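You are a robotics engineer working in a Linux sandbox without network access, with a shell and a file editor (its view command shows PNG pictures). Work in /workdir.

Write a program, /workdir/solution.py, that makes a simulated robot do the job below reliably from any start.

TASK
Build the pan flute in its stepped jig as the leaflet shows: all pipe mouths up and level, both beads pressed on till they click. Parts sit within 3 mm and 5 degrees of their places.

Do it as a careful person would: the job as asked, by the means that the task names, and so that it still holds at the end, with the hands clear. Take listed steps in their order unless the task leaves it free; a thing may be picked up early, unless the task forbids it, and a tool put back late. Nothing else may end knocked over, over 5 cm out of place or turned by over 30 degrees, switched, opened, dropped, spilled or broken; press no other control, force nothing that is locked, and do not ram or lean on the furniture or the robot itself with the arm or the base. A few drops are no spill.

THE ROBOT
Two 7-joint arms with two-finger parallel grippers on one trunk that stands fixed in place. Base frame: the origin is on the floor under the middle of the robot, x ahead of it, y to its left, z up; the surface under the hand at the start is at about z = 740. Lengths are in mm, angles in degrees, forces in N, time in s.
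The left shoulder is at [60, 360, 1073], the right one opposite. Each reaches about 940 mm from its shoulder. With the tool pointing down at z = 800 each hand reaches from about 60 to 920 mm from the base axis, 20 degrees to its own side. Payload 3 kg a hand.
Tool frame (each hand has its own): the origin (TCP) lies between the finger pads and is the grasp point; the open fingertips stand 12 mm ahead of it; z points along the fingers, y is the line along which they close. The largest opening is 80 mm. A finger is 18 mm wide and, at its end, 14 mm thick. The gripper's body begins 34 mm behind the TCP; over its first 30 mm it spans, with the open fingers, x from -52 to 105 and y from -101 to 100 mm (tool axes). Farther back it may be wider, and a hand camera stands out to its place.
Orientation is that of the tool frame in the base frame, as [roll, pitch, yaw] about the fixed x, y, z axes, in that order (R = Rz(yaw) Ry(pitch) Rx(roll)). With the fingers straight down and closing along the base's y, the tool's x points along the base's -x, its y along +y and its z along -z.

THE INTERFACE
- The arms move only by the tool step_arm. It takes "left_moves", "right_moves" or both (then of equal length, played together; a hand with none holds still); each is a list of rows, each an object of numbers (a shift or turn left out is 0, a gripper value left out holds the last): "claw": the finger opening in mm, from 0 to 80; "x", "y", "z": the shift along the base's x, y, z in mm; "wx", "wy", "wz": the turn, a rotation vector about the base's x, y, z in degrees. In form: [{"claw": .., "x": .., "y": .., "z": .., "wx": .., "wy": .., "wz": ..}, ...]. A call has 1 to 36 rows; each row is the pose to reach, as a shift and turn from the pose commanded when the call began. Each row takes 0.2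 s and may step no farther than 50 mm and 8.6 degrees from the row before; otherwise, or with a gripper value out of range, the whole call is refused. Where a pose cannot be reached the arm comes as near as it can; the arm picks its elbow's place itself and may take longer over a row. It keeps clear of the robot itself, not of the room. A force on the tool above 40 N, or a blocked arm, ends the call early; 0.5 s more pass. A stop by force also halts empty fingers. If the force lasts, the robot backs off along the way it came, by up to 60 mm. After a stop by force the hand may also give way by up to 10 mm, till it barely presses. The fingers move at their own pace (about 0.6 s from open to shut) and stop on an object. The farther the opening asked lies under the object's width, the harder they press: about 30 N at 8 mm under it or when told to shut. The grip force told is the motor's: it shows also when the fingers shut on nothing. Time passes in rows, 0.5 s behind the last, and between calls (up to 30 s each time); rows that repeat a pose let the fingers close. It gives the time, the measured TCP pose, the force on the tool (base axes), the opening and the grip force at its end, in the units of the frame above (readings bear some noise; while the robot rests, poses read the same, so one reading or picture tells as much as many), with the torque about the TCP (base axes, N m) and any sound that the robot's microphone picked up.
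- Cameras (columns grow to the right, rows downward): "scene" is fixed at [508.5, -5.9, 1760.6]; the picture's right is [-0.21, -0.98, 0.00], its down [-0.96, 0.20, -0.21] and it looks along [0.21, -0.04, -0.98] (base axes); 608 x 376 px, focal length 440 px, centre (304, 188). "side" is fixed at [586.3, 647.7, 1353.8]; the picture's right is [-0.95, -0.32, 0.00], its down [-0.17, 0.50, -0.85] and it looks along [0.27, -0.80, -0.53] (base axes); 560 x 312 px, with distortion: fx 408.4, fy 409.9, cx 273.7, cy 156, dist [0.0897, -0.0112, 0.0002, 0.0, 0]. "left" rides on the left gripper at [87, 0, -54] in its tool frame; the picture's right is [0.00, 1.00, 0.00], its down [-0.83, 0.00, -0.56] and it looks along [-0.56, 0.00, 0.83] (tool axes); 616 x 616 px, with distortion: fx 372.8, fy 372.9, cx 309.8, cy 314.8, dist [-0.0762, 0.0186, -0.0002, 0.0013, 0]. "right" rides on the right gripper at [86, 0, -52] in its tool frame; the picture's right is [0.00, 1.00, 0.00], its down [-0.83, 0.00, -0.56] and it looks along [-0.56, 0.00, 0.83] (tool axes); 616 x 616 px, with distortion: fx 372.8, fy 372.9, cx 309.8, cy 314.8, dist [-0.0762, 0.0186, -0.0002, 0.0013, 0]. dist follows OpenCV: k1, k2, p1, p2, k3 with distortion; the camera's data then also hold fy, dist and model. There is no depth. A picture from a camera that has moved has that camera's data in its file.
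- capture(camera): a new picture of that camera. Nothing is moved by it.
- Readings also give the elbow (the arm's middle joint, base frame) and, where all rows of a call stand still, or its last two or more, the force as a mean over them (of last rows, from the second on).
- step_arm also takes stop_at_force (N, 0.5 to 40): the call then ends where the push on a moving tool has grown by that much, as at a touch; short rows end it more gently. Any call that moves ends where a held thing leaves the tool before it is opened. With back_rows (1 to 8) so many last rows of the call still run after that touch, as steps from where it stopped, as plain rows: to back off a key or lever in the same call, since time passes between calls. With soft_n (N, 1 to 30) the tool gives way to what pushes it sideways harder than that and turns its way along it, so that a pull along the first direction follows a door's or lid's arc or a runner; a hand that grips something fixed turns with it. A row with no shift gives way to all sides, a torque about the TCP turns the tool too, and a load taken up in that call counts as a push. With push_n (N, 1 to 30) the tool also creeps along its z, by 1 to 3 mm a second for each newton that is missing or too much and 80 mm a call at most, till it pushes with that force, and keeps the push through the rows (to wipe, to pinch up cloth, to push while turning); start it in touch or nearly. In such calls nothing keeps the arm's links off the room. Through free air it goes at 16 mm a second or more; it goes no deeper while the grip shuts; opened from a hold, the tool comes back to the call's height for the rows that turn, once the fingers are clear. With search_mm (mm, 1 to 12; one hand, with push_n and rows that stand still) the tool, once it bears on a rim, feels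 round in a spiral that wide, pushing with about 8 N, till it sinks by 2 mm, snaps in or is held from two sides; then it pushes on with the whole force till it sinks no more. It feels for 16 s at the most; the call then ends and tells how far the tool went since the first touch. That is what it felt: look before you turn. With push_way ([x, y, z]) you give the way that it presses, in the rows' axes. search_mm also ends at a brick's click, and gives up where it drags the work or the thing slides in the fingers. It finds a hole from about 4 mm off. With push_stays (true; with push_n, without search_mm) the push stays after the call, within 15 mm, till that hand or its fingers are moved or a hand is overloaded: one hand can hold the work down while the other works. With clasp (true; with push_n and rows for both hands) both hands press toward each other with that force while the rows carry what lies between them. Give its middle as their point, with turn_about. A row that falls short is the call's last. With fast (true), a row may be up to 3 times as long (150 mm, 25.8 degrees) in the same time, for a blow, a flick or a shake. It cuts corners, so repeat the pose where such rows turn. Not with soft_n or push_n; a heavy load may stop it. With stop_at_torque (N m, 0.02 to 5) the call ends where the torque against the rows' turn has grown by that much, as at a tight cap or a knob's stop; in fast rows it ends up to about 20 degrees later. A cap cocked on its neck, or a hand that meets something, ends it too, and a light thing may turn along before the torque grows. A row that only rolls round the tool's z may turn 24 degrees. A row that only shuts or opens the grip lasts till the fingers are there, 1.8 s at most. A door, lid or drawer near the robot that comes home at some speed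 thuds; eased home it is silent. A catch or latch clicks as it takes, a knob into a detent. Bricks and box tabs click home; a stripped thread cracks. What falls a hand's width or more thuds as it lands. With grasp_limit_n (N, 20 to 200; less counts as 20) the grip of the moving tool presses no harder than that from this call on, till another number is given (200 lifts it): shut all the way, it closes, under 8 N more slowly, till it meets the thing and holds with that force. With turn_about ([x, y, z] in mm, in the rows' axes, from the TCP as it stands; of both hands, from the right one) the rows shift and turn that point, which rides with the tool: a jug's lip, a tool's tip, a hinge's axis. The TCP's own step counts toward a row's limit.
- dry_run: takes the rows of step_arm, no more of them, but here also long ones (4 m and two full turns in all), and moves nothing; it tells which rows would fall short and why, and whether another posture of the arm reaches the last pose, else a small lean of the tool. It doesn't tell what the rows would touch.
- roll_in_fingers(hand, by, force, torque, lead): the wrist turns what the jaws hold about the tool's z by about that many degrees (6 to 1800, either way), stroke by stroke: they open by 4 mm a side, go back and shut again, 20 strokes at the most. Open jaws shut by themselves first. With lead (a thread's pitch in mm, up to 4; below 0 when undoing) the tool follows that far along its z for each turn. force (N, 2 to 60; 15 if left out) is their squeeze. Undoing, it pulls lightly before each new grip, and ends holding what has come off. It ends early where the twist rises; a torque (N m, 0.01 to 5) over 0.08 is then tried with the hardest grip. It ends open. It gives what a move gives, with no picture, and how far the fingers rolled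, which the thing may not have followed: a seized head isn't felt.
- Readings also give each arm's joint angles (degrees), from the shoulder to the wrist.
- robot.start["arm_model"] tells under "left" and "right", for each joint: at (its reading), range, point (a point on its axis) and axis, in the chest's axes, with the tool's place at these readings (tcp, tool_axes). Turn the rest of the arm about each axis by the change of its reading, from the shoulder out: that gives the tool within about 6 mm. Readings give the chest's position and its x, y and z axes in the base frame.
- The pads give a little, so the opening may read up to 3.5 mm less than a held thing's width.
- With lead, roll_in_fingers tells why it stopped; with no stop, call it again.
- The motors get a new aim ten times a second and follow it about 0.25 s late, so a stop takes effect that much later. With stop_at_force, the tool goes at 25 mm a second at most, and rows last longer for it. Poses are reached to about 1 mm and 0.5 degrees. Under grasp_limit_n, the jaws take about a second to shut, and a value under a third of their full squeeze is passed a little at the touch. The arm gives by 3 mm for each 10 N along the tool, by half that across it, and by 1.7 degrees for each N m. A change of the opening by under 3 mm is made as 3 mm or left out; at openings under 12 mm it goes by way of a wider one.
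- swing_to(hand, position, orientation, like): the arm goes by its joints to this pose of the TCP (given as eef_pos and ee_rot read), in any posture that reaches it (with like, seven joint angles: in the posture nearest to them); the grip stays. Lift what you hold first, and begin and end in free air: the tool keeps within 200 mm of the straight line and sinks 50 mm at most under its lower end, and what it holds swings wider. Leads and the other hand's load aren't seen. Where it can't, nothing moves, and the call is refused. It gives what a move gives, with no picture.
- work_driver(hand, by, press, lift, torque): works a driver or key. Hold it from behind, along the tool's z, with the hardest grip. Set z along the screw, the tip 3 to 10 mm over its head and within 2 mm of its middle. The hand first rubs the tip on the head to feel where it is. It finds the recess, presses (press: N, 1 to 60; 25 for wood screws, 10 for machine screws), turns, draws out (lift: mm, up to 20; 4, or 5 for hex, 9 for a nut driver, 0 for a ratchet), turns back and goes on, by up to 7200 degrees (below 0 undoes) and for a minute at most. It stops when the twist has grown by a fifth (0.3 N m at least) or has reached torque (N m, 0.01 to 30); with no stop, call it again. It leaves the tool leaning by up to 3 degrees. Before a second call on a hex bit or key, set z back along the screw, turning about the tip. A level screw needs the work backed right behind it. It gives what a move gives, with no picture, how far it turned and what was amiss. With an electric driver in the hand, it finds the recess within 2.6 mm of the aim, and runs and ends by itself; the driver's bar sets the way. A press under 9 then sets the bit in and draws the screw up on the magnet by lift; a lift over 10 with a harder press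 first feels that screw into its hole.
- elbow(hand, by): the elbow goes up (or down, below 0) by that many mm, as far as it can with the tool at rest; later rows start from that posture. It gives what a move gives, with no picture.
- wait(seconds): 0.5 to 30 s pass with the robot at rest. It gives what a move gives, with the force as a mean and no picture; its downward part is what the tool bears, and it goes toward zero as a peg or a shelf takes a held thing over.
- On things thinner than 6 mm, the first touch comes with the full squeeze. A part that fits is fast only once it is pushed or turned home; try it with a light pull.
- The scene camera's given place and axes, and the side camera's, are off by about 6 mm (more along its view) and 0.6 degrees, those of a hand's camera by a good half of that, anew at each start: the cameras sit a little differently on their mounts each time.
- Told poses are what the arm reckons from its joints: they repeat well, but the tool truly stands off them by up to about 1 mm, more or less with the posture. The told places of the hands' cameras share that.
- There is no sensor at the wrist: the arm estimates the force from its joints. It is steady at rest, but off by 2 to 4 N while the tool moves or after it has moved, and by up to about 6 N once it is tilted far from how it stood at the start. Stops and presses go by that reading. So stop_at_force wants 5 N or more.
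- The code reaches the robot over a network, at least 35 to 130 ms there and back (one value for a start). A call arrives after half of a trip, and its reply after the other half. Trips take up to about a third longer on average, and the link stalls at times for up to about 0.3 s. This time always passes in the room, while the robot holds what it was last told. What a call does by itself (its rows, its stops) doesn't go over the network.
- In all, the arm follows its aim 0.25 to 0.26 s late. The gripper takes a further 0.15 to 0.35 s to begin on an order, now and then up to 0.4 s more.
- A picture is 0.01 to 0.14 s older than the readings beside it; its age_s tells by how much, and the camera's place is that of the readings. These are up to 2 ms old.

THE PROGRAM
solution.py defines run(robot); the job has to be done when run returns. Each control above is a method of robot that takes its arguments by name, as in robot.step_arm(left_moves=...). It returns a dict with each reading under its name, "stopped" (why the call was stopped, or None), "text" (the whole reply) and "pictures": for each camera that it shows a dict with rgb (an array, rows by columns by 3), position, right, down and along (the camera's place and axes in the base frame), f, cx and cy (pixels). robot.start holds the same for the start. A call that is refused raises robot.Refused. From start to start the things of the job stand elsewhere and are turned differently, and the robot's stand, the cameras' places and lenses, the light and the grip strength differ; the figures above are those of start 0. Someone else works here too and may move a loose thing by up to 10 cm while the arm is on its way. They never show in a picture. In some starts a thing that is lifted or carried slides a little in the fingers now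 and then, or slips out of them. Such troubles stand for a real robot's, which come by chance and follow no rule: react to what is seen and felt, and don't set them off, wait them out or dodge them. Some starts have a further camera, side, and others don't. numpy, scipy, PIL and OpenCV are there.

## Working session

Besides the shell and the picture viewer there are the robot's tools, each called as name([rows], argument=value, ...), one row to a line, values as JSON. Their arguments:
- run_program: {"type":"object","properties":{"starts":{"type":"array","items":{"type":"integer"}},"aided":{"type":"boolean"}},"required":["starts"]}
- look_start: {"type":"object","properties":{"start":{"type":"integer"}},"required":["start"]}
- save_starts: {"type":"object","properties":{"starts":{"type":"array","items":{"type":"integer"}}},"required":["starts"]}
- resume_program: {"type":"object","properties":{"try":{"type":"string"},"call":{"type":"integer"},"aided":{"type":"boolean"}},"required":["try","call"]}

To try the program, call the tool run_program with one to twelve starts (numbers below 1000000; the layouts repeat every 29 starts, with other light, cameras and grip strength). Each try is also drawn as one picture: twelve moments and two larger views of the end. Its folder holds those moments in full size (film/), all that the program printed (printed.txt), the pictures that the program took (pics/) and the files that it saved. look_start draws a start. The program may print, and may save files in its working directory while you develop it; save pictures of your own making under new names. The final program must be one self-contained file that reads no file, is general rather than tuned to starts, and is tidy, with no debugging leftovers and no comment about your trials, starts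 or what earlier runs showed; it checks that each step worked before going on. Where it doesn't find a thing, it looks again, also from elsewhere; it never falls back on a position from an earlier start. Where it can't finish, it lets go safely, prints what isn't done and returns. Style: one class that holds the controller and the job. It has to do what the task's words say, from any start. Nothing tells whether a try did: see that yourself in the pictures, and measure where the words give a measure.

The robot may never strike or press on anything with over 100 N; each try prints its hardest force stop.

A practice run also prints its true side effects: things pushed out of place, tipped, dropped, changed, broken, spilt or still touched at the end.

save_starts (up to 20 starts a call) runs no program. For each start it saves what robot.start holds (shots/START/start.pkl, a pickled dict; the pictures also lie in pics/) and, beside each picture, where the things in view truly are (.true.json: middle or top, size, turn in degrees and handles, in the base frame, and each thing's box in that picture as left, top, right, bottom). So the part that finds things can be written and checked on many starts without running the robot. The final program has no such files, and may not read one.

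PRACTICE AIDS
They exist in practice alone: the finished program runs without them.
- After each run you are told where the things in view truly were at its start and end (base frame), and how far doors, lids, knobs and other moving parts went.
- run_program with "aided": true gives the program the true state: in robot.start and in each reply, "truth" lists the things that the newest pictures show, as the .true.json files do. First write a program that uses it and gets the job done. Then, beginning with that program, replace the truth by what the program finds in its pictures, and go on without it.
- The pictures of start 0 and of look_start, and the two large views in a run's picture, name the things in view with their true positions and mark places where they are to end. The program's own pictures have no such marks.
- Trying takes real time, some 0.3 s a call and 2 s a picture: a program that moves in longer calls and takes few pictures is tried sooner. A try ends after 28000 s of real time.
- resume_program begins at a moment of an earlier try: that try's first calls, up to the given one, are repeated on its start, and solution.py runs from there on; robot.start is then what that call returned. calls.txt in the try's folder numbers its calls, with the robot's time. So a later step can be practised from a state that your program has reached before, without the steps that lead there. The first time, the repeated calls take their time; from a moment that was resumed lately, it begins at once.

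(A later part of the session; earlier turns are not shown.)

```bash
cd /workdir && sed -n 1,560p solution.py
```

```text
"""Builds the pan flute in its stepped jig, in the order of the leaflet. Lengths are in mm, angles in degrees."""
from collections import namedtuple
from contextlib import suppress
from functools import lru_cache
from types import SimpleNamespace

import cv2
import numpy as np
from numpy.linalg import norm
from scipy.optimize import least_squares
from scipy.spatial.transform import Rotation

Solid = namedtuple('Solid', 'pose half round')

TABLE = 740.0
UP = np.array([0.0, 0.0, 1.0])
PIPE_LENGTHS = (135, 120, 107, 100, 90, 80, 71)
PIPE_COLOURS = ('red', 'orange', 'yellow', 'green', 'teal', 'blue', 'purple')
HOLES = np.arange(-3, 4) * 21.0     # along a bar, from its middle
PEGS = (-90.0, 90.0)
POST = 92.0                         # the jig's posts, above the table
STEP_TOP = 161.0                    # a step's top plus the length of its pipe
MOUTH = 155.0                       # the mouths of the seated pipes, above the table
BAR, BEAD, RACK = 14.0, 17.0, 35.0  # their heights
COLLAR, PIN = 30.0, 54.0            # the tops of a peg's two steps, above its bar's underside

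SPARE = 9                           # how much wider than a part the fingers open
HOVER = 55.0                        # the hand's height over a grasp, before and after it
RUN_UP, STROKE = 7.0, 15.0          # a push on a part: before the touch, and after it
CELL = 5.0                          # the grid of the table's map
EASY, HARD = 5.0, 9.0               # costs of a grasp
EDGE_NOISE = 1.0                    # pixels
UNSEEN = 0.25                       # the likeness to any colour of a point that no picture shows
DUSK = -1.45                        # the brightness that parts a lying pipe's mouth from its foot

SLACK = np.array([0.5, 0.5, 0.5, 0.25, 0.25, 0.25])         # between a commanded and a reached pose
REST = np.array([0.0, 10.0, 0.0, 110.0, 0.0, 60.0, 0.0])    # an easy posture of the arm
STRETCHED = 33.0                                            # the elbow joint at the edge of reach
ARM_SPAN = 718.0                                            # from the shoulder to the wrist
WRIST_BACK, WRIST_SIDE = 207.0, 88.0                        # the wrist, behind and beside the tool's origin

# Yaw, tilt and distance of the views from which a hand's camera is calibrated on the jig.
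CALIBRATION_VIEWS = ((0, -20, 420), (80, 0, 420), (120, -30, 380), (0, 20, 480), (-75, -10, 400))

# Colours against the table's, as logarithms: brightness, red over green, blue over green; then their spreads.
COLOURS = {
    'table': (-0.08, 0.01, 0, 0.35, 0.06, 0.07),
    'dark': (-1.6, 0, 0, 0.6, 0.3, 0.35),
    'maple': (0.42, -0.2, 0.22, 0.3, 0.06, 0.07),
    'walnut': (-0.65, 0.14, 0.11, 0.3, 0.09, 0.08),
    'ebony': (-0.9, -0.2, 0.3, 0.55, 0.07, 0.07),
    'ivory': (0.58, -0.25, 0.31, 0.2, 0.05, 0.05),
    'paper': (0.35, -0.21, 0.26, 0.4, 0.07, 0.08),
    'pink': (0.3, 0.04, 0.38, 0.3, 0.09, 0.07),
    'cane': (0.13, -0.11, 0.01, 0.25, 0.06, 0.08),
    'red': (-0.9, 0.82, 0.07, 0.35, 0.22, 0.1),
    'orange': (-0.47, 0.37, -0.25, 0.3, 0.14, 0.09),
    'yellow': (-0.31, 0.01, -0.42, 0.35, 0.07, 0.09),
    'green': (-1.09, -0.6, -0.19, 0.45, 0.22, 0.1),
    'teal': (-0.77, -0.77, 0.21, 0.4, 0.28, 0.12),
    'blue': (-0.93, -0.44, 0.74, 0.45, 0.2, 0.3),
    'purple': (-1.6, 0.21, 0.66, 0.6, 0.14, 0.3),
    'lit red': (-0.4, 0.54, 0.22, 0.45, 0.18, 0.09),
    'lit orange': (-0.12, 0.23, -0.09, 0.4, 0.1, 0.08),
    'lit yellow': (0.05, -0.08, -0.23, 0.4, 0.07, 0.09),
    'lit green': (-0.65, -0.54, -0.03, 0.45, 0.14, 0.09),
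    'lit teal': (-0.45, -0.68, 0.27, 0.5, 0.14, 0.08),
    'lit blue': (-0.35, -0.45, 0.68, 0.45, 0.12, 0.12),
    'lit purple': (-0.55, 0.05, 0.65, 0.5, 0.11, 0.12),
}


# ---------------------------------------------------------------- poses and solids

def frame(position=(0, 0, 0), axes=None):
    pose = np.eye(4)
    pose[:3, 3] = position
    if axes is not None:
        pose[:3, :3] = axes
    return pose


def turn(axis, degrees):
    return frame(axes=Rotation.from_euler(axis, degrees, degrees=True).as_matrix())


def shift(x=0.0, y=0.0, z=0.0):
    return frame((x, y, z))


def inverse(pose):
    return frame(-pose[:3, :3].T @ pose[:3, 3], pose[:3, :3].T)


def place(pose, points):
    return np.asarray(points, float) @ pose[:3, :3].T + pose[:3, 3]


def from_twist(twist):
    """Pose from a shift in mm and a rotation vector in degrees."""
    return frame(twist[:3], Rotation.from_rotvec(twist[3:], degrees=True).as_matrix())


def to_twist(pose):
    return np.r_[pose[:3, 3], Rotation.from_matrix(pose[:3, :3]).as_rotvec(degrees=True)]


def wrap(degrees):
    return (degrees + 180.0) % 360.0 - 180.0


def bearing(way):
    return np.degrees(np.arctan2(way[1], way[0]))


def heading(pose):
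    return bearing(pose[:3, 0])


def lean(poses):
    """The angle between a pose's z axis and the vertical."""
    return np.degrees(np.arccos(np.clip(poses[..., 2, 2], -1, 1)))


def unit(vectors):
    return vectors / np.maximum(norm(vectors, axis=-1, keepdims=True), 1e-9)


def box(x0, x1, y0, y1, z0, z1, pose=np.eye(4)):
    low, high = np.array([x0, y0, z0], float), np.array([x1, y1, z1], float)
    return Solid(pose @ frame((low + high) / 2), abs(high - low) / 2, False)


def rod(x, y, radius, z0, z1, pose=np.eye(4)):
    return Solid(pose @ shift(x, y, (z0 + z1) / 2), np.array([radius, radius, abs(z1 - z0) / 2]), True)


def moved(solids, pose):
    return [Solid(pose @ s.pose, s.half, s.round) for s in solids]


def swollen(solids, by):
    return [Solid(s.pose, s.half + by, s.round) for s in solids]


def distance_to(solids, points):
    """Signed distance from each point to the nearest solid."""
    best = np.full(points.shape[:-1], 1e4)
    for s in solids:
        local = np.abs((points - s.pose[:3, 3]) @ s.pose[:3, :3])
        x, y, z = np.moveaxis(local, -1, 0)
        parts = ([np.hypot(x, y) - s.half[0]] if s.round else [x - s.half[0], y - s.half[1]]) + [z - s.half[2]]
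        outside = np.sqrt(sum(np.maximum(p, 0) ** 2 for p in parts))
        best = np.minimum(best, outside + np.minimum(np.maximum.reduce(parts), 0))
    return best


def hidden(solids, points, eye):
    """Tells for each point whether a solid lies between it and the eye."""
    blocked = np.zeros(len(points), bool)
    for s in solids:
        start = (eye - s.pose[:3, 3]) @ s.pose[:3, :3]
        way = (points - eye) @ s.pose[:3, :3] + 1e-9
        near, far = np.zeros(len(points)), np.ones(len(points))
        for k in (2,) if s.round else (0, 1, 2):
            a, b = (-s.half[k] - start[k]) / way[:, k], (s.half[k] - start[k]) / way[:, k]
            near, far = np.maximum(near, np.minimum(a, b)), np.minimum(far, np.maximum(a, b))
        if s.round:
            square = way[:, 0] ** 2 + way[:, 1] ** 2
            closest = -(way[:, :2] @ start[:2]) / square
            span = np.sqrt(np.maximum(closest ** 2 - (start[:2] @ start[:2] - s.half[0] ** 2) / square, 0))
            near, far = np.maximum(near, closest - span), np.minimum(far, closest + span)
        blocked |= near < far
    return blocked


def skin(solids, spacing):
    """Points spread over the surfaces of the solids."""
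    points = []
    for s in solids:
        x, y, z = (np.linspace(-h, h, int(np.ceil(2 * h / spacing)) + 1) for h in s.half)
        grid = np.stack(np.meshgrid(x, y, z, indexing='ij'), -1).reshape(-1, 3)
        if s.round:
            angle = np.linspace(0, 2 * np.pi, max(8, int(2 * np.pi * s.half[0] / spacing)), endpoint=False)
            wall = np.array([[s.half[0] * np.cos(a), s.half[0] * np.sin(a), h] for a in angle for h in z])
            grid = np.r_[wall, grid[(np.hypot(*grid[:, :2].T) < s.half[0]) & (abs(grid[:, 2]) > s.half[2] - 1e-6)]]
        else:
            grid = grid[(abs(grid) > s.half - 1e-6).any(1)]
        points.append(place(s.pose, grid))
    return np.concatenate(points)


# ---------------------------------------------------------------- the shapes of the things
# A shape has solids, edge samples, flanks (round walls along z) and marks (points of known colour; side marks
# are those that hold when it lies on its side).
# An edge sample is a row of: point, tangent, a step into free air, and a direction with the least
# cosine between it and the line of sight at which the edge shows.

def line(start, end, out, facing=UP, least=-2.0, spacing=4.0):
    start, end = np.array(start, float), np.array(end, float)
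    count = max(2, int(norm(end - start) / spacing))
    points = start + ((np.arange(count) + 0.7) / (count + 0.4))[:, None] * (end - start)
    return np.c_[points, np.tile(np.r_[unit(end - start), 0.6 * np.array(out), facing, least], (count, 1))]


def rectangle(x0, x1, y0, y1, z, rise=1, spacing=4.0):
    sides = [line((x0, y, z), (x1, y, z), (0, s, rise), spacing=spacing) for y, s in ((y0, -1), (y1, 1))]
    ends = [line((x, y0, z), (x, y1, z), (s, 0, rise), spacing=spacing) for x, s in ((x0, -1), (x1, 1))]
    return np.concatenate(sides + ends)


def circle(x, y, z, radius, step=(0.6, 0.6), facing=(0, 1), least=-2.0, count=20):
    """step and facing are given as (outward, upward)."""
    angle = (np.arange(count) + 0.5) * 2 * np.pi / count
    out = np.c_[np.cos(angle), np.sin(angle), np.zeros(count)]
    return np.c_[(x, y, z) + radius * out, np.cross(UP, out), step[0] * out + step[1] * UP,
                 unit(facing[0] * out + facing[1] * UP), np.full(count, least)]


def bore(x, z, radius, chamfer, up=1, count=20):
    """The rim of a chamfered hole: the chamfer's inner edge, or its outer one where that hides it."""
    return np.r_[circle(x, 0, z - up * chamfer, radius, (0, up * (chamfer + 0.5)), (-1, up), 0.05, count),
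                 circle(x, 0, z, radius + chamfer, (0, up * 0.5), (1, -up), 0.05, count)]


def spots(xs, ys, zs):
    return np.array([(x, y, z) for x in xs for y in ys for z in zs], float)


def ring(radius, z, count=8):
    return circle(0, 0, z, radius, count=count)[:, :3]


def make_shape(solids, edges, marks, flanks=(), spacing=3.0, side_marks=()):
    return SimpleNamespace(solids=solids, edges=np.concatenate(edges), marks=marks, flanks=flanks, spacing=spacing,
                           side_marks=side_marks, middle=solids[0].pose[:3, 3])


def joined(shapes, poses):
    """One shape made of several upright ones."""
    edges = [np.c_[place(pose, shape.edges[:, :3]), shape.edges[:, 3:12] @ np.kron(np.eye(3), pose[:3, :3].T),
                   shape.edges[:, 12]] for shape, pose in zip(shapes, poses)]
    flanks = [(*place(pose, (x, y, (z0 + z1) / 2))[:2], radius, z0 + pose[2, 3], z1 + pose[2, 3])
              for shape, pose in zip(shapes, poses) for x, y, radius, z0, z1 in shape.flanks]
    return make_shape([s for shape, pose in zip(shapes, poses) for s in moved(shape.solids, pose)], edges, [], flanks)


def jig_shape():
    """x runs from the longest pipe to the shortest; the origin is on the table."""
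    solids = [box(-124, 124, -44.5, 44.5, 0, 12)]
    edges = [rectangle(-124, 124, -44.5, 44.5, 12, spacing=6)]
    for x, length in zip(HOLES, PIPE_LENGTHS):
        top = STEP_TOP - length
        solids.append(box(x - 10.5, x + 10.5, -16, 16, 12, top))
        edges += [rectangle(x - 10.5, x + 10.5, -16, 16, top), bore(x, top, 8.65, 0.9, count=14)]
    for s in (-1, 1):
        solids += [box(s * 78, s * 111.7, -20.8, 20.8, 12, POST),
                   box(s * 104.5, s * 111.7, -20.8, 20.8, POST, POST + 5)]
        edges += [line((s * 78, -20.8, POST), (s * 78, 20.8, POST), (-s, 0, 1)),
                  line((s * 111.7, -20.8, POST), (s * 111.7, 20.8, POST), (s, 0, 0)),
                  line((s * 104.5, -14.6, POST), (s * 104.5, 14.6, POST), (-s, 0, 1)),
                  line((s * 104.5, -14.6, POST + 5), (s * 104.5, 14.6, POST + 5), (-s, 0, 1), (s, 0, 0), 0.05)]
        for t in (-1, 1):
            solids.append(box(s * 84.5, s * 104.5, t * 14.6, t * 20.8, POST, POST + 5))
            edges += [line((s * 78, t * 20.8, POST), (s * 111.7, t * 20.8, POST), (0, t, 0)),
                      line((s * 84.5, t * 14.6, POST), (s * 104.5, t * 14.6, POST), (0, -t, 1)),
                      line((s * 84.5, t * 14.6, POST + 5), (s * 104.5, t * 14.6, POST + 5),
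                           (0, -t, 1), (0, t, 0), 0.05),
                      circle(s * 116, t * 36, 12.5, 3.3, count=10)]
            edges += [line((s * x, t * 20.8, 12), (s * x, t * 20.8, POST), (s * o, t, 0), spacing=6)
                      for x, o in ((78, -1), (111.7, 1))]
    steps = np.concatenate([spots([x], (-12, 12), [STEP_TOP - n]) for x, n in zip(HOLES, PIPE_LENGTHS)])
    rim = np.linspace(-110, 110, 9)
    marks = [('maple', 1.0, steps), ('maple', 0.6, spots((-95, -84, 84, 95), (-8, 8), [POST])),
             ('walnut', 1.0, spots(rim, (-38, 38), [12])),
             ('walnut', 0.4, np.r_[spots((-108, 108), (-12, 0, 12), [POST + 5]),
                                   spots((-95, 95), (-18, 18), [POST + 5])]),
             ('walnut', -0.5, np.r_[spots(rim, (-60, 60), [0]), spots((-138, 138), (-30, 0, 30), [0])])]
    return make_shape(solids, edges, marks)


def bar_shape(pegged):
    solids = [box(-104, 104, -14, 14, 0, BAR)]
    edges = [rectangle(-104, 104, -14, 14, BAR), rectangle(-104, 104, -14, 14, 0, -1, 6)]
    edges += [line((s * 104, t * 14, 0), (s * 104, t * 14, BAR), (s, t, 0)) for s in (-1, 1) for t in (-1, 1)]
    edges += [bore(x, z, 8.55, 1.35, up) for x in HOLES for z, up in ((BAR, 1), (0, -1))]
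    flanks = []
    for x in PEGS:
        if pegged:
            solids += [rod(x, 0, 6.5, BAR, COLLAR), rod(x, 0, 3.5, COLLAR, PIN)]
            flanks += [(x, 0, 6.5, BAR + 1.3, COLLAR - 1.3), (x, 0, 3.5, COLLAR, PIN - 1)]
            edges += [circle(x, 0, z, 6.5, count=14) for z in (BAR + 1.3, COLLAR - 1.3)]
            edges += [circle(x, 0, COLLAR, 5.2, (0, 0.6), count=12), circle(x, 0, PIN, 2.5, (0, 0.6), count=10)]
        else:
            edges += [bore(x, z, 4.1, 1.3, up, 14) for z, up in ((BAR, 1), (0, -1))]
    colour, along = 'ebony' if pegged else 'ivory', np.linspace(-94.5, 94.5, 10)
    marks = [(colour, 1.0, np.r_[spots(along, (-10, 10), [BAR]), spots((-100, 100), [0], [BAR])]),
             (colour, -0.6, spots(along, (-27, 27), [7])), (colour, -0.4, spots((-117, 117), (-8, 0, 8), [7])),
             ('dark', 0.4, spots(HOLES, [0], [BAR]))]
    if pegged:
        marks.append((colour, -0.3, spots(PEGS, [0], [COLLAR - 4])))
    side_marks = [(colour, 1.0, spots(np.linspace(-84.3, 84.3, 12), [14], (3.5, 10.5))),
                  (colour, -0.6, spots(along, [0], (-24, 38))), (colour, -0.4, spots((-117, 117), (-8, 8), [7]))]
    return make_shape(solids, edges, marks, flanks, side_marks=side_marks)


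def pipe_shape(length, colour):
    edges = [circle(0, 0, length, 7.14, facing=(0.25, 1), least=0.1, count=24),
             circle(0, 0, length, 5.66, (0, 0.6), least=0.2, count=24),
             circle(0, 0, 0.35, 5.75, (2.9, 0), (0.79, -0.61), 0, 30),
             circle(0, 0, 3.3, 8, (0.6, 0), (-0.79, 0.61), 0, 30)]
    edges += [circle(0, 0, z, 8, (0.6, 0), count=30) for z in (8.2, length - 8.06)]
    marks = [(colour, 1.0, spots([0], [0], np.linspace(length - 38, length - 20, 4))),
             ('cane', 0.6, ring(6.5, length)), ('dark', 0.4, spots([0], [0], [length]))]
    along, lit = np.linspace(14, length - 14, 7), f'lit {colour}'
    side_marks = [(lit, 1.0, spots((-3, 3), [0], along)), (lit, -0.5, spots((-18, 18), [0], along)),
                  (lit, -0.3, spots([0], [0], (-8, length + 8)))]
    return make_shape([rod(0, 0, 8, 0, length)], edges, marks, [(0, 0, 8, 3.3, length - 1)], 4.0, side_marks)


def bead_shape():
    edges = [circle(0, 0, BEAD, 6, (0, 0.6), count=24), circle(0, 0, 12.9, 9.45, (0.6, 0.3), count=28),
             circle(0, 0, 2.8, 9.45, (0.6, -0.6), (-1, 0.6), 0, 28),
             circle(0, 0, 0, 8.1, (0.6, -0.6), (1, -0.6), 0, 28)]
    marks = [('pink', 1.0, np.r_[ring(5, 14, 6), [(0, 0, 14)]]), ('pink', -1.0, ring(18, 10, 10))]
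    return make_shape([rod(0, 0, 9.45, 2.8, 12.9), rod(0, 0, 7.5, 0, 14.7), rod(0, 0, 6, 0, BEAD)], edges, marks,
                      [(0, 0, 9.45, 2.8, 12.9)], 2.0)


def rack_shape():
    edges = [rectangle(-98, 98, -44, 44, RACK, spacing=6), rectangle(-98, 98, -44, 44, 0, 0, 6)]
    along = np.linspace(-90, 90, 8)
    marks = [('walnut', 1.0, spots(along, (-37, -12, 12, 37), [RACK])),
             ('table', 0.6, spots(along, (-64, 64), [10])), ('table', 0.3, spots((-118, 118), (-30, 0, 30), [10]))]
    return make_shape([box(-98, 98, -44, 44, 0, RACK)], edges, marks)


def leaflet_shape():
    """A tent whose printed face leans back toward +y."""
    face = shift(0, -98, 0) @ turn('x', -29)
    corners = place(face, [(-210, 0, 0), (210, 0, 0), (210, 0, 303), (-210, 0, 303)])
    edges = [line(a, b, (0, -4, 4), spacing=10) for a, b in zip(corners, np.roll(corners, 1, 0))]
    across = np.linspace(-195, 195, 9)
    marks = [('paper', 1.0, place(face, spots(across, [0], (12, 40, 120, 220)))),
             ('table', 0.6, spots(across, [-114], [0])),
             ('paper', -0.4, place(face, spots((-226, 226), [0], (12, 40, 120))))]
    solids = [box(-210, 210, 0, 40, 0, 303, face), box(-210, 210, 0, 96, 0, 150), box(-210, 210, 45, 96, 0, 265)]
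    return make_shape(solids, edges, marks)


def hand_solids(gap):
    """The two fingers, then the gripper's body and what rides on it, in the tool frame."""
    solids = []
    for s in (-1, 1):
        g = gap / 2
        solids += [box(-9, 9, s * g, s * (g + 14.5), -7, 12), box(-10, 10, s * (g + 6), s * (g + 21), -15, -7),
                   box(-11, 11, s * (g + 10), s * (g + 27.5), -34, -15)]
    return solids + [box(-21, 21, -101, 101, -60, -34), box(-29, 29, -104, 104, -104, -60),
                     box(-52, -28, -18, 18, -83, -45),
                     box(-14, 14, -18, 18, -13, 13, shift(88, 0, -66) @ turn('y', -34)),
                     box(20, 85, -8, 8, -100, -72), box(-38, 38, -100, 100, -150, -104), rod(0, 0, 47, -290, -104)]


# ---------------------------------------------------------------- fitting shapes to pictures

NUDGES = [from_twist(0.01 * axis) for axis in np.eye(6)]


def make_view(picture):
    """A picture with its lens, its told place and its gradients."""
    axes = Rotation.from_matrix(np.array([picture['right'], picture['down'], picture['along']]).T).as_matrix()
    rgb = np.asarray(picture['rgb'], np.float32)
    smooth = cv2.GaussianBlur(rgb - 45 * np.exp(-rgb / 35), (0, 0), 0.7)     # with the shadows brightened
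    return SimpleNamespace(
        rgb=rgb, pose=frame(picture['position'], axes), solids=[], tint=None,
        focal=np.array([picture['f'], picture.get('fy', picture['f'])]),
        centre=np.array([picture['cx'], picture['cy']]), dist=np.array(picture.get('dist', np.zeros(5)), float),
        along_u=cv2.Scharr(smooth, -1, 1, 0, scale=1 / 32), along_v=cv2.Scharr(smooth, -1, 0, 1, scale=1 / 32))


def project(view, points):
    """Pixels of points in the base frame; those behind or far beside the camera land outside the picture."""
    local = (points - view.pose[:3, 3]) @ view.pose[:3, :3]
    x, y = local[..., 0] / np.maximum(local[..., 2], 1e-3), local[..., 1] / np.maximum(local[..., 2], 1e-3)
    r2 = np.minimum(x * x + y * y, 2.5)
    k1, k2, p1, p2, k3 = view.dist
    radial = 1 + r2 * (k1 + r2 * (k2 + r2 * k3))
    bent = np.stack([x * radial + 2 * p1 * x * y + p2 * (r2 + 2 * x * x),
                     y * radial + p1 * (r2 + 2 * y * y) + 2 * p2 * x * y], -1)
    return np.where((r2 < 2.5)[..., None], bent * view.focal + view.centre, -1e3)


def in_picture(view, pixels, border=4):
    return ((pixels > border) & (pixels < np.array(view.rgb.shape[1::-1]) - 1 - border)).all(-1)


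def sample(image, pixels):
    return cv2.remap(image, pixels.astype(np.float32), None, cv2.INTER_LINEAR, borderMode=cv2.BORDER_REPLICATE)


def outline(shape, eye):
    """The shape's edge samples as seen from the eye (in the shape's frame), with the flanks of its round parts."""
    rows = [shape.edges]
    for x, y, radius, z0, z1 in shape.flanks:
        way = eye[:2] - (x, y)
        if np.hypot(*way) > 1.3 * radius:
            for side in (-1, 1):
                angle = np.arctan2(way[1], way[0]) + side * np.arccos(radius / np.hypot(*way))
                out = np.array([np.cos(angle), np.sin(angle), 0])
                foot = (x, y, 0) + radius * out
                rows.append(line(foot + (0, 0, z0), foot + (0, 0, z1), out, spacing=shape.spacing))
    edges = np.concatenate(rows)
    sight = unit(eye - edges[:, :3])
    return edges[(sight * edges[:, 9:12]).sum(1) >= edges[:, 12]]


def edge_evidence(view, shape, pose, pivot, others, spread):
    """Looks across each visible edge of the shape for steps in colour, as far as the pose may be off."""
    eye = view.pose[:3, 3]
    edges = outline(shape, place(inverse(pose), eye))
    points = place(pose, edges[:, :3])
    pixels = project(view, points)
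    tangent = project(view, place(pose, edges[:, :3] + 0.1 * edges[:, 3:6])) - pixels
    seen = in_picture(view, pixels) & (norm(tangent, axis=1) > 5 / norm(points - eye, axis=1))
    seen[seen] = ~hidden(moved(shape.solids, pose) + others + view.solids,
                         place(pose, edges[seen, :3] + edges[seen, 6:9]), eye)
    if seen.sum() < 4:
        return None
    edges, pixels, tangent = edges[seen], pixels[seen], unit(tangent[seen])
    normal = tangent[:, ::-1] * (1, -1)
    nudged = np.stack([place(pose @ pivot @ step @ inverse(pivot), edges[:, :3]) for step in NUDGES], 1)
    slope = ((project(view, nudged) - pixels[:, None]) * normal[:, None]).sum(2) / 0.01
    reach = int(np.clip(2.5 * norm(slope * spread, axis=1).max() + 4, 5, 60))
    steps = np.arange(-reach, reach + 0.25, 0.5)
    track = pixels[:, None] + steps[None, :, None] * normal[:, None]
    du, dv = (sum(sample(g, track + k * tangent[:, None]) for k in (-1.2, 0, 1.2)) / 3
              for g in (view.along_u, view.along_v))
    across = norm(du * normal[:, :1, None] + dv * normal[:, 1:, None], axis=2)
    askew = norm(du * tangent[:, :1, None] + dv * tangent[:, 1:, None], axis=2)
    before, here, after = across[:, :-2], across[:, 1:-1], across[:, 2:]
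    clean = np.maximum(here - 1.5 * askew[:, 1:-1] - 1.5, 0)
    strength = np.where((here > before) & (here >= after) & in_picture(view, track[:, 1:-1], 2), clean / (clean + 9), 0)
    shifts = steps[1:-1] + 0.25 * (after - before) / np.maximum(2 * here - before - after, 1e-6)
    best = np.argsort(-strength, axis=1)[:, :8]
    pad = ((0, 0), (0, 8 - best.shape[1]))
    return SimpleNamespace(slope=slope, shifts=np.pad(np.take_along_axis(shifts, best, 1), pad),
                           strength=np.pad(np.take_along_axis(strength, best, 1), pad))


def settle(evidence, twist, prior, spread, widths):
    """Pulls the edges onto the nearest colour steps. Gives the twist, its score and its information matrix."""
    slope, shifts, strength = evidence
    for width in widths:
        miss = shifts - (slope @ twist)[:, None]
        pull = strength * np.exp(-0.5 * (miss / width) ** 2)
        total = pull.sum(1)
        weight = total / (total + 0.15) * strength.max(1) / (EDGE_NOISE ** 2 + 0.3 * width ** 2)
        information = slope.T @ (slope * weight[:, None])
        aim = (pull * miss).sum(1) / (total + 1e-9)
        twist = twist + np.linalg.solve(information + np.diag(spread ** -2.0),
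                                        slope.T @ (weight * aim) + (prior - twist) / spread ** 2)
    return twist, pull.max(1).sum() - 0.5 * (((twist - prior) / spread) ** 2).sum(), information


def fit(views, shape, guess, spread, others=(), pivot=np.eye(4)):
    """The pose near the guess at which the shape's edges match best, the share of them that are seen there (support)
    and their count. spread: how far the guess may be off, in mm and degrees in the pivot's frame."""
    spread, others, pose = np.array(spread, float), list(others), guess
    result = SimpleNamespace(pose=guess, support=0.0, count=0, information=np.zeros((6, 6)))
    for stage in range(3):
        found = [edge_evidence(v, shape, pose, pivot, others, spread * (stage == 0)) for v in views]
        found = [e for e in found if e is not None]
        if not found:
            return result
        evidence = [np.concatenate([getattr(e, key) for e in found]) for key in ('slope', 'shifts', 'strength')]
        slope, shifts, strength = evidence
        prior = to_twist(inverse(pose @ pivot) @ guess @ pivot)
        if stage == 0:
            width = np.clip(np.sqrt(((slope * spread) ** 2).sum(1).mean()) / 5, 1.0, 3.0)
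            misses = shifts[:, None] - np.arange(-64, 65)[:, None]
            table = (strength[:, None] * np.exp(-0.5 * (misses / width) ** 2)).max(2)
            trials = np.r_[np.zeros((1, 6)), np.random.default_rng(0).normal(size=(3000, 6))] * spread
            scores = table[np.arange(len(slope)), np.clip(np.rint(trials @ slope.T).astype(int) + 64, 0, 128)].sum(1)
            starts, widths = trials[np.r_[0, np.argsort(-scores)[:10]]], np.geomspace(1.3 * width, 0.9, 8)
        else:
            starts, widths = np.zeros((1, 6)), np.geomspace(1.2, 0.7, 5)
        twist, _, information = max((settle(evidence, t, prior, spread, widths) for t in starts), key=lambda r: r[1])
        pose = from_twist(to_twist(pose @ pivot @ from_twist(twist) @ inverse(pivot)))
    hit = (strength * (abs(shifts - (slope @ twist)[:, None]) < 1.2)).max(1)
    support = float(np.minimum(hit / 0.35, 1).mean())
    return SimpleNamespace(pose=pose, support=support, count=len(hit), information=information)


# ---------------------------------------------------------------- searching pictures by colour

def log_colours(rgb):
    logs = np.log(rgb + 8.0)
    return np.stack([logs.mean(-1), logs[..., 0] - logs[..., 1], logs[..., 2] - logs[..., 1]], -1)


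def tint(view):
    """The picture's colours against those of the table top in it."""
    if view.tint is None:
        colours = log_colours(cv2.GaussianBlur(view.rgb, (0, 0), 0.8))
        pixels = colours[::4, ::4].reshape(-1, 3)
        pixels = pixels[pixels[:, 0] > np.percentile(pixels[:, 0], 25)]
        wood = np.array([0.31, -0.36])
        for width in (0.12, 0.1, 0.08, 0.06, 0.05, 0.05):
            weight = np.exp(-0.5 * (((pixels[:, 1:] - wood) / width) ** 2).sum(1)) + 1e-12
            wood = weight @ pixels[:, 1:] / weight.sum()
        view.tint = (colours - np.r_[weight @ pixels[:, 0] / weight.sum(), wood]).astype(np.float32)
    return view.tint


def likeness(colours, name):
    wanted = np.array(COLOURS[name], np.float32)
    return 1 / (1 + (((colours - wanted[:3]) / wanted[3:]) ** 2).sum(-1) / 6) ** 2


def resemblance(views, marks, pose, others):
    """How well the colours at the marks agree with a thing at this pose, up to 1. The first marks have a veto."""
    shares, weights = [], np.array([weight for _, weight, _ in marks])
    for name, _, points in marks:
        points, values = place(pose, points), []
        for view in views:
            pixels = project(view, points)
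            seen = in_picture(view, pixels, 1) & ~hidden(others + view.solids, points, view.pose[:3, 3])
            values += list(likeness(sample(tint(view), pixels[None])[0], name)[seen])
        shares.append(np.mean(values) if values else UNSEEN)
    return min(weights @ shares / weights[weights > 0].sum(), 1.5 * shares[0])


def colour_map(views, name, points, others):
    """The mean likeness to the colour at a grid of points, over the views that show them."""
    total, count = 0.0, 0
    for view in views:
        pixels = project(view, points)
        seen = in_picture(view, pixels, 1)
        seen[seen] = ~hidden(others + view.solids, points[seen], view.pose[:3, 3])
        total, count = total + seen * likeness(sample(tint(view), pixels), name), count + seen
    return np.where(count > 0, total / np.maximum(count, 1), UNSEEN).astype(np.float32)


def table_grid(centre, cells, cell):
    steps = np.arange(-cells, cells + 1) * cell
    return np.stack(np.meshgrid(steps + centre[0], steps + centre[1], [TABLE], indexing='ij'), -1)[:, :, 0]


def search(views, rests, centre, radius, cell, others, count):
    """Slides each rest's marks over the table around the centre. Gives the best as (score, rest, place)."""
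    extent = int(max(np.hypot(*points[:, :2].T).max() for rest in rests for _, _, points in rest.marks) / cell) + 2
    ground = table_grid(centre, int(radius / cell) + extent, cell)
    inner = ground[extent:-extent, extent:-extent]
    layer = lru_cache(maxsize=None)(lambda name, z: colour_map(views, name, ground + z * UP, others))
    size, places = len(inner), []
    for rest in rests:
        best, best_yaw = np.full((size, size), -9.0, np.float32), np.zeros((size, size))
        for yaw in rest.yaws:
            score = np.zeros((size, size), np.float32)
            for name, weight, points in rest.marks:
```

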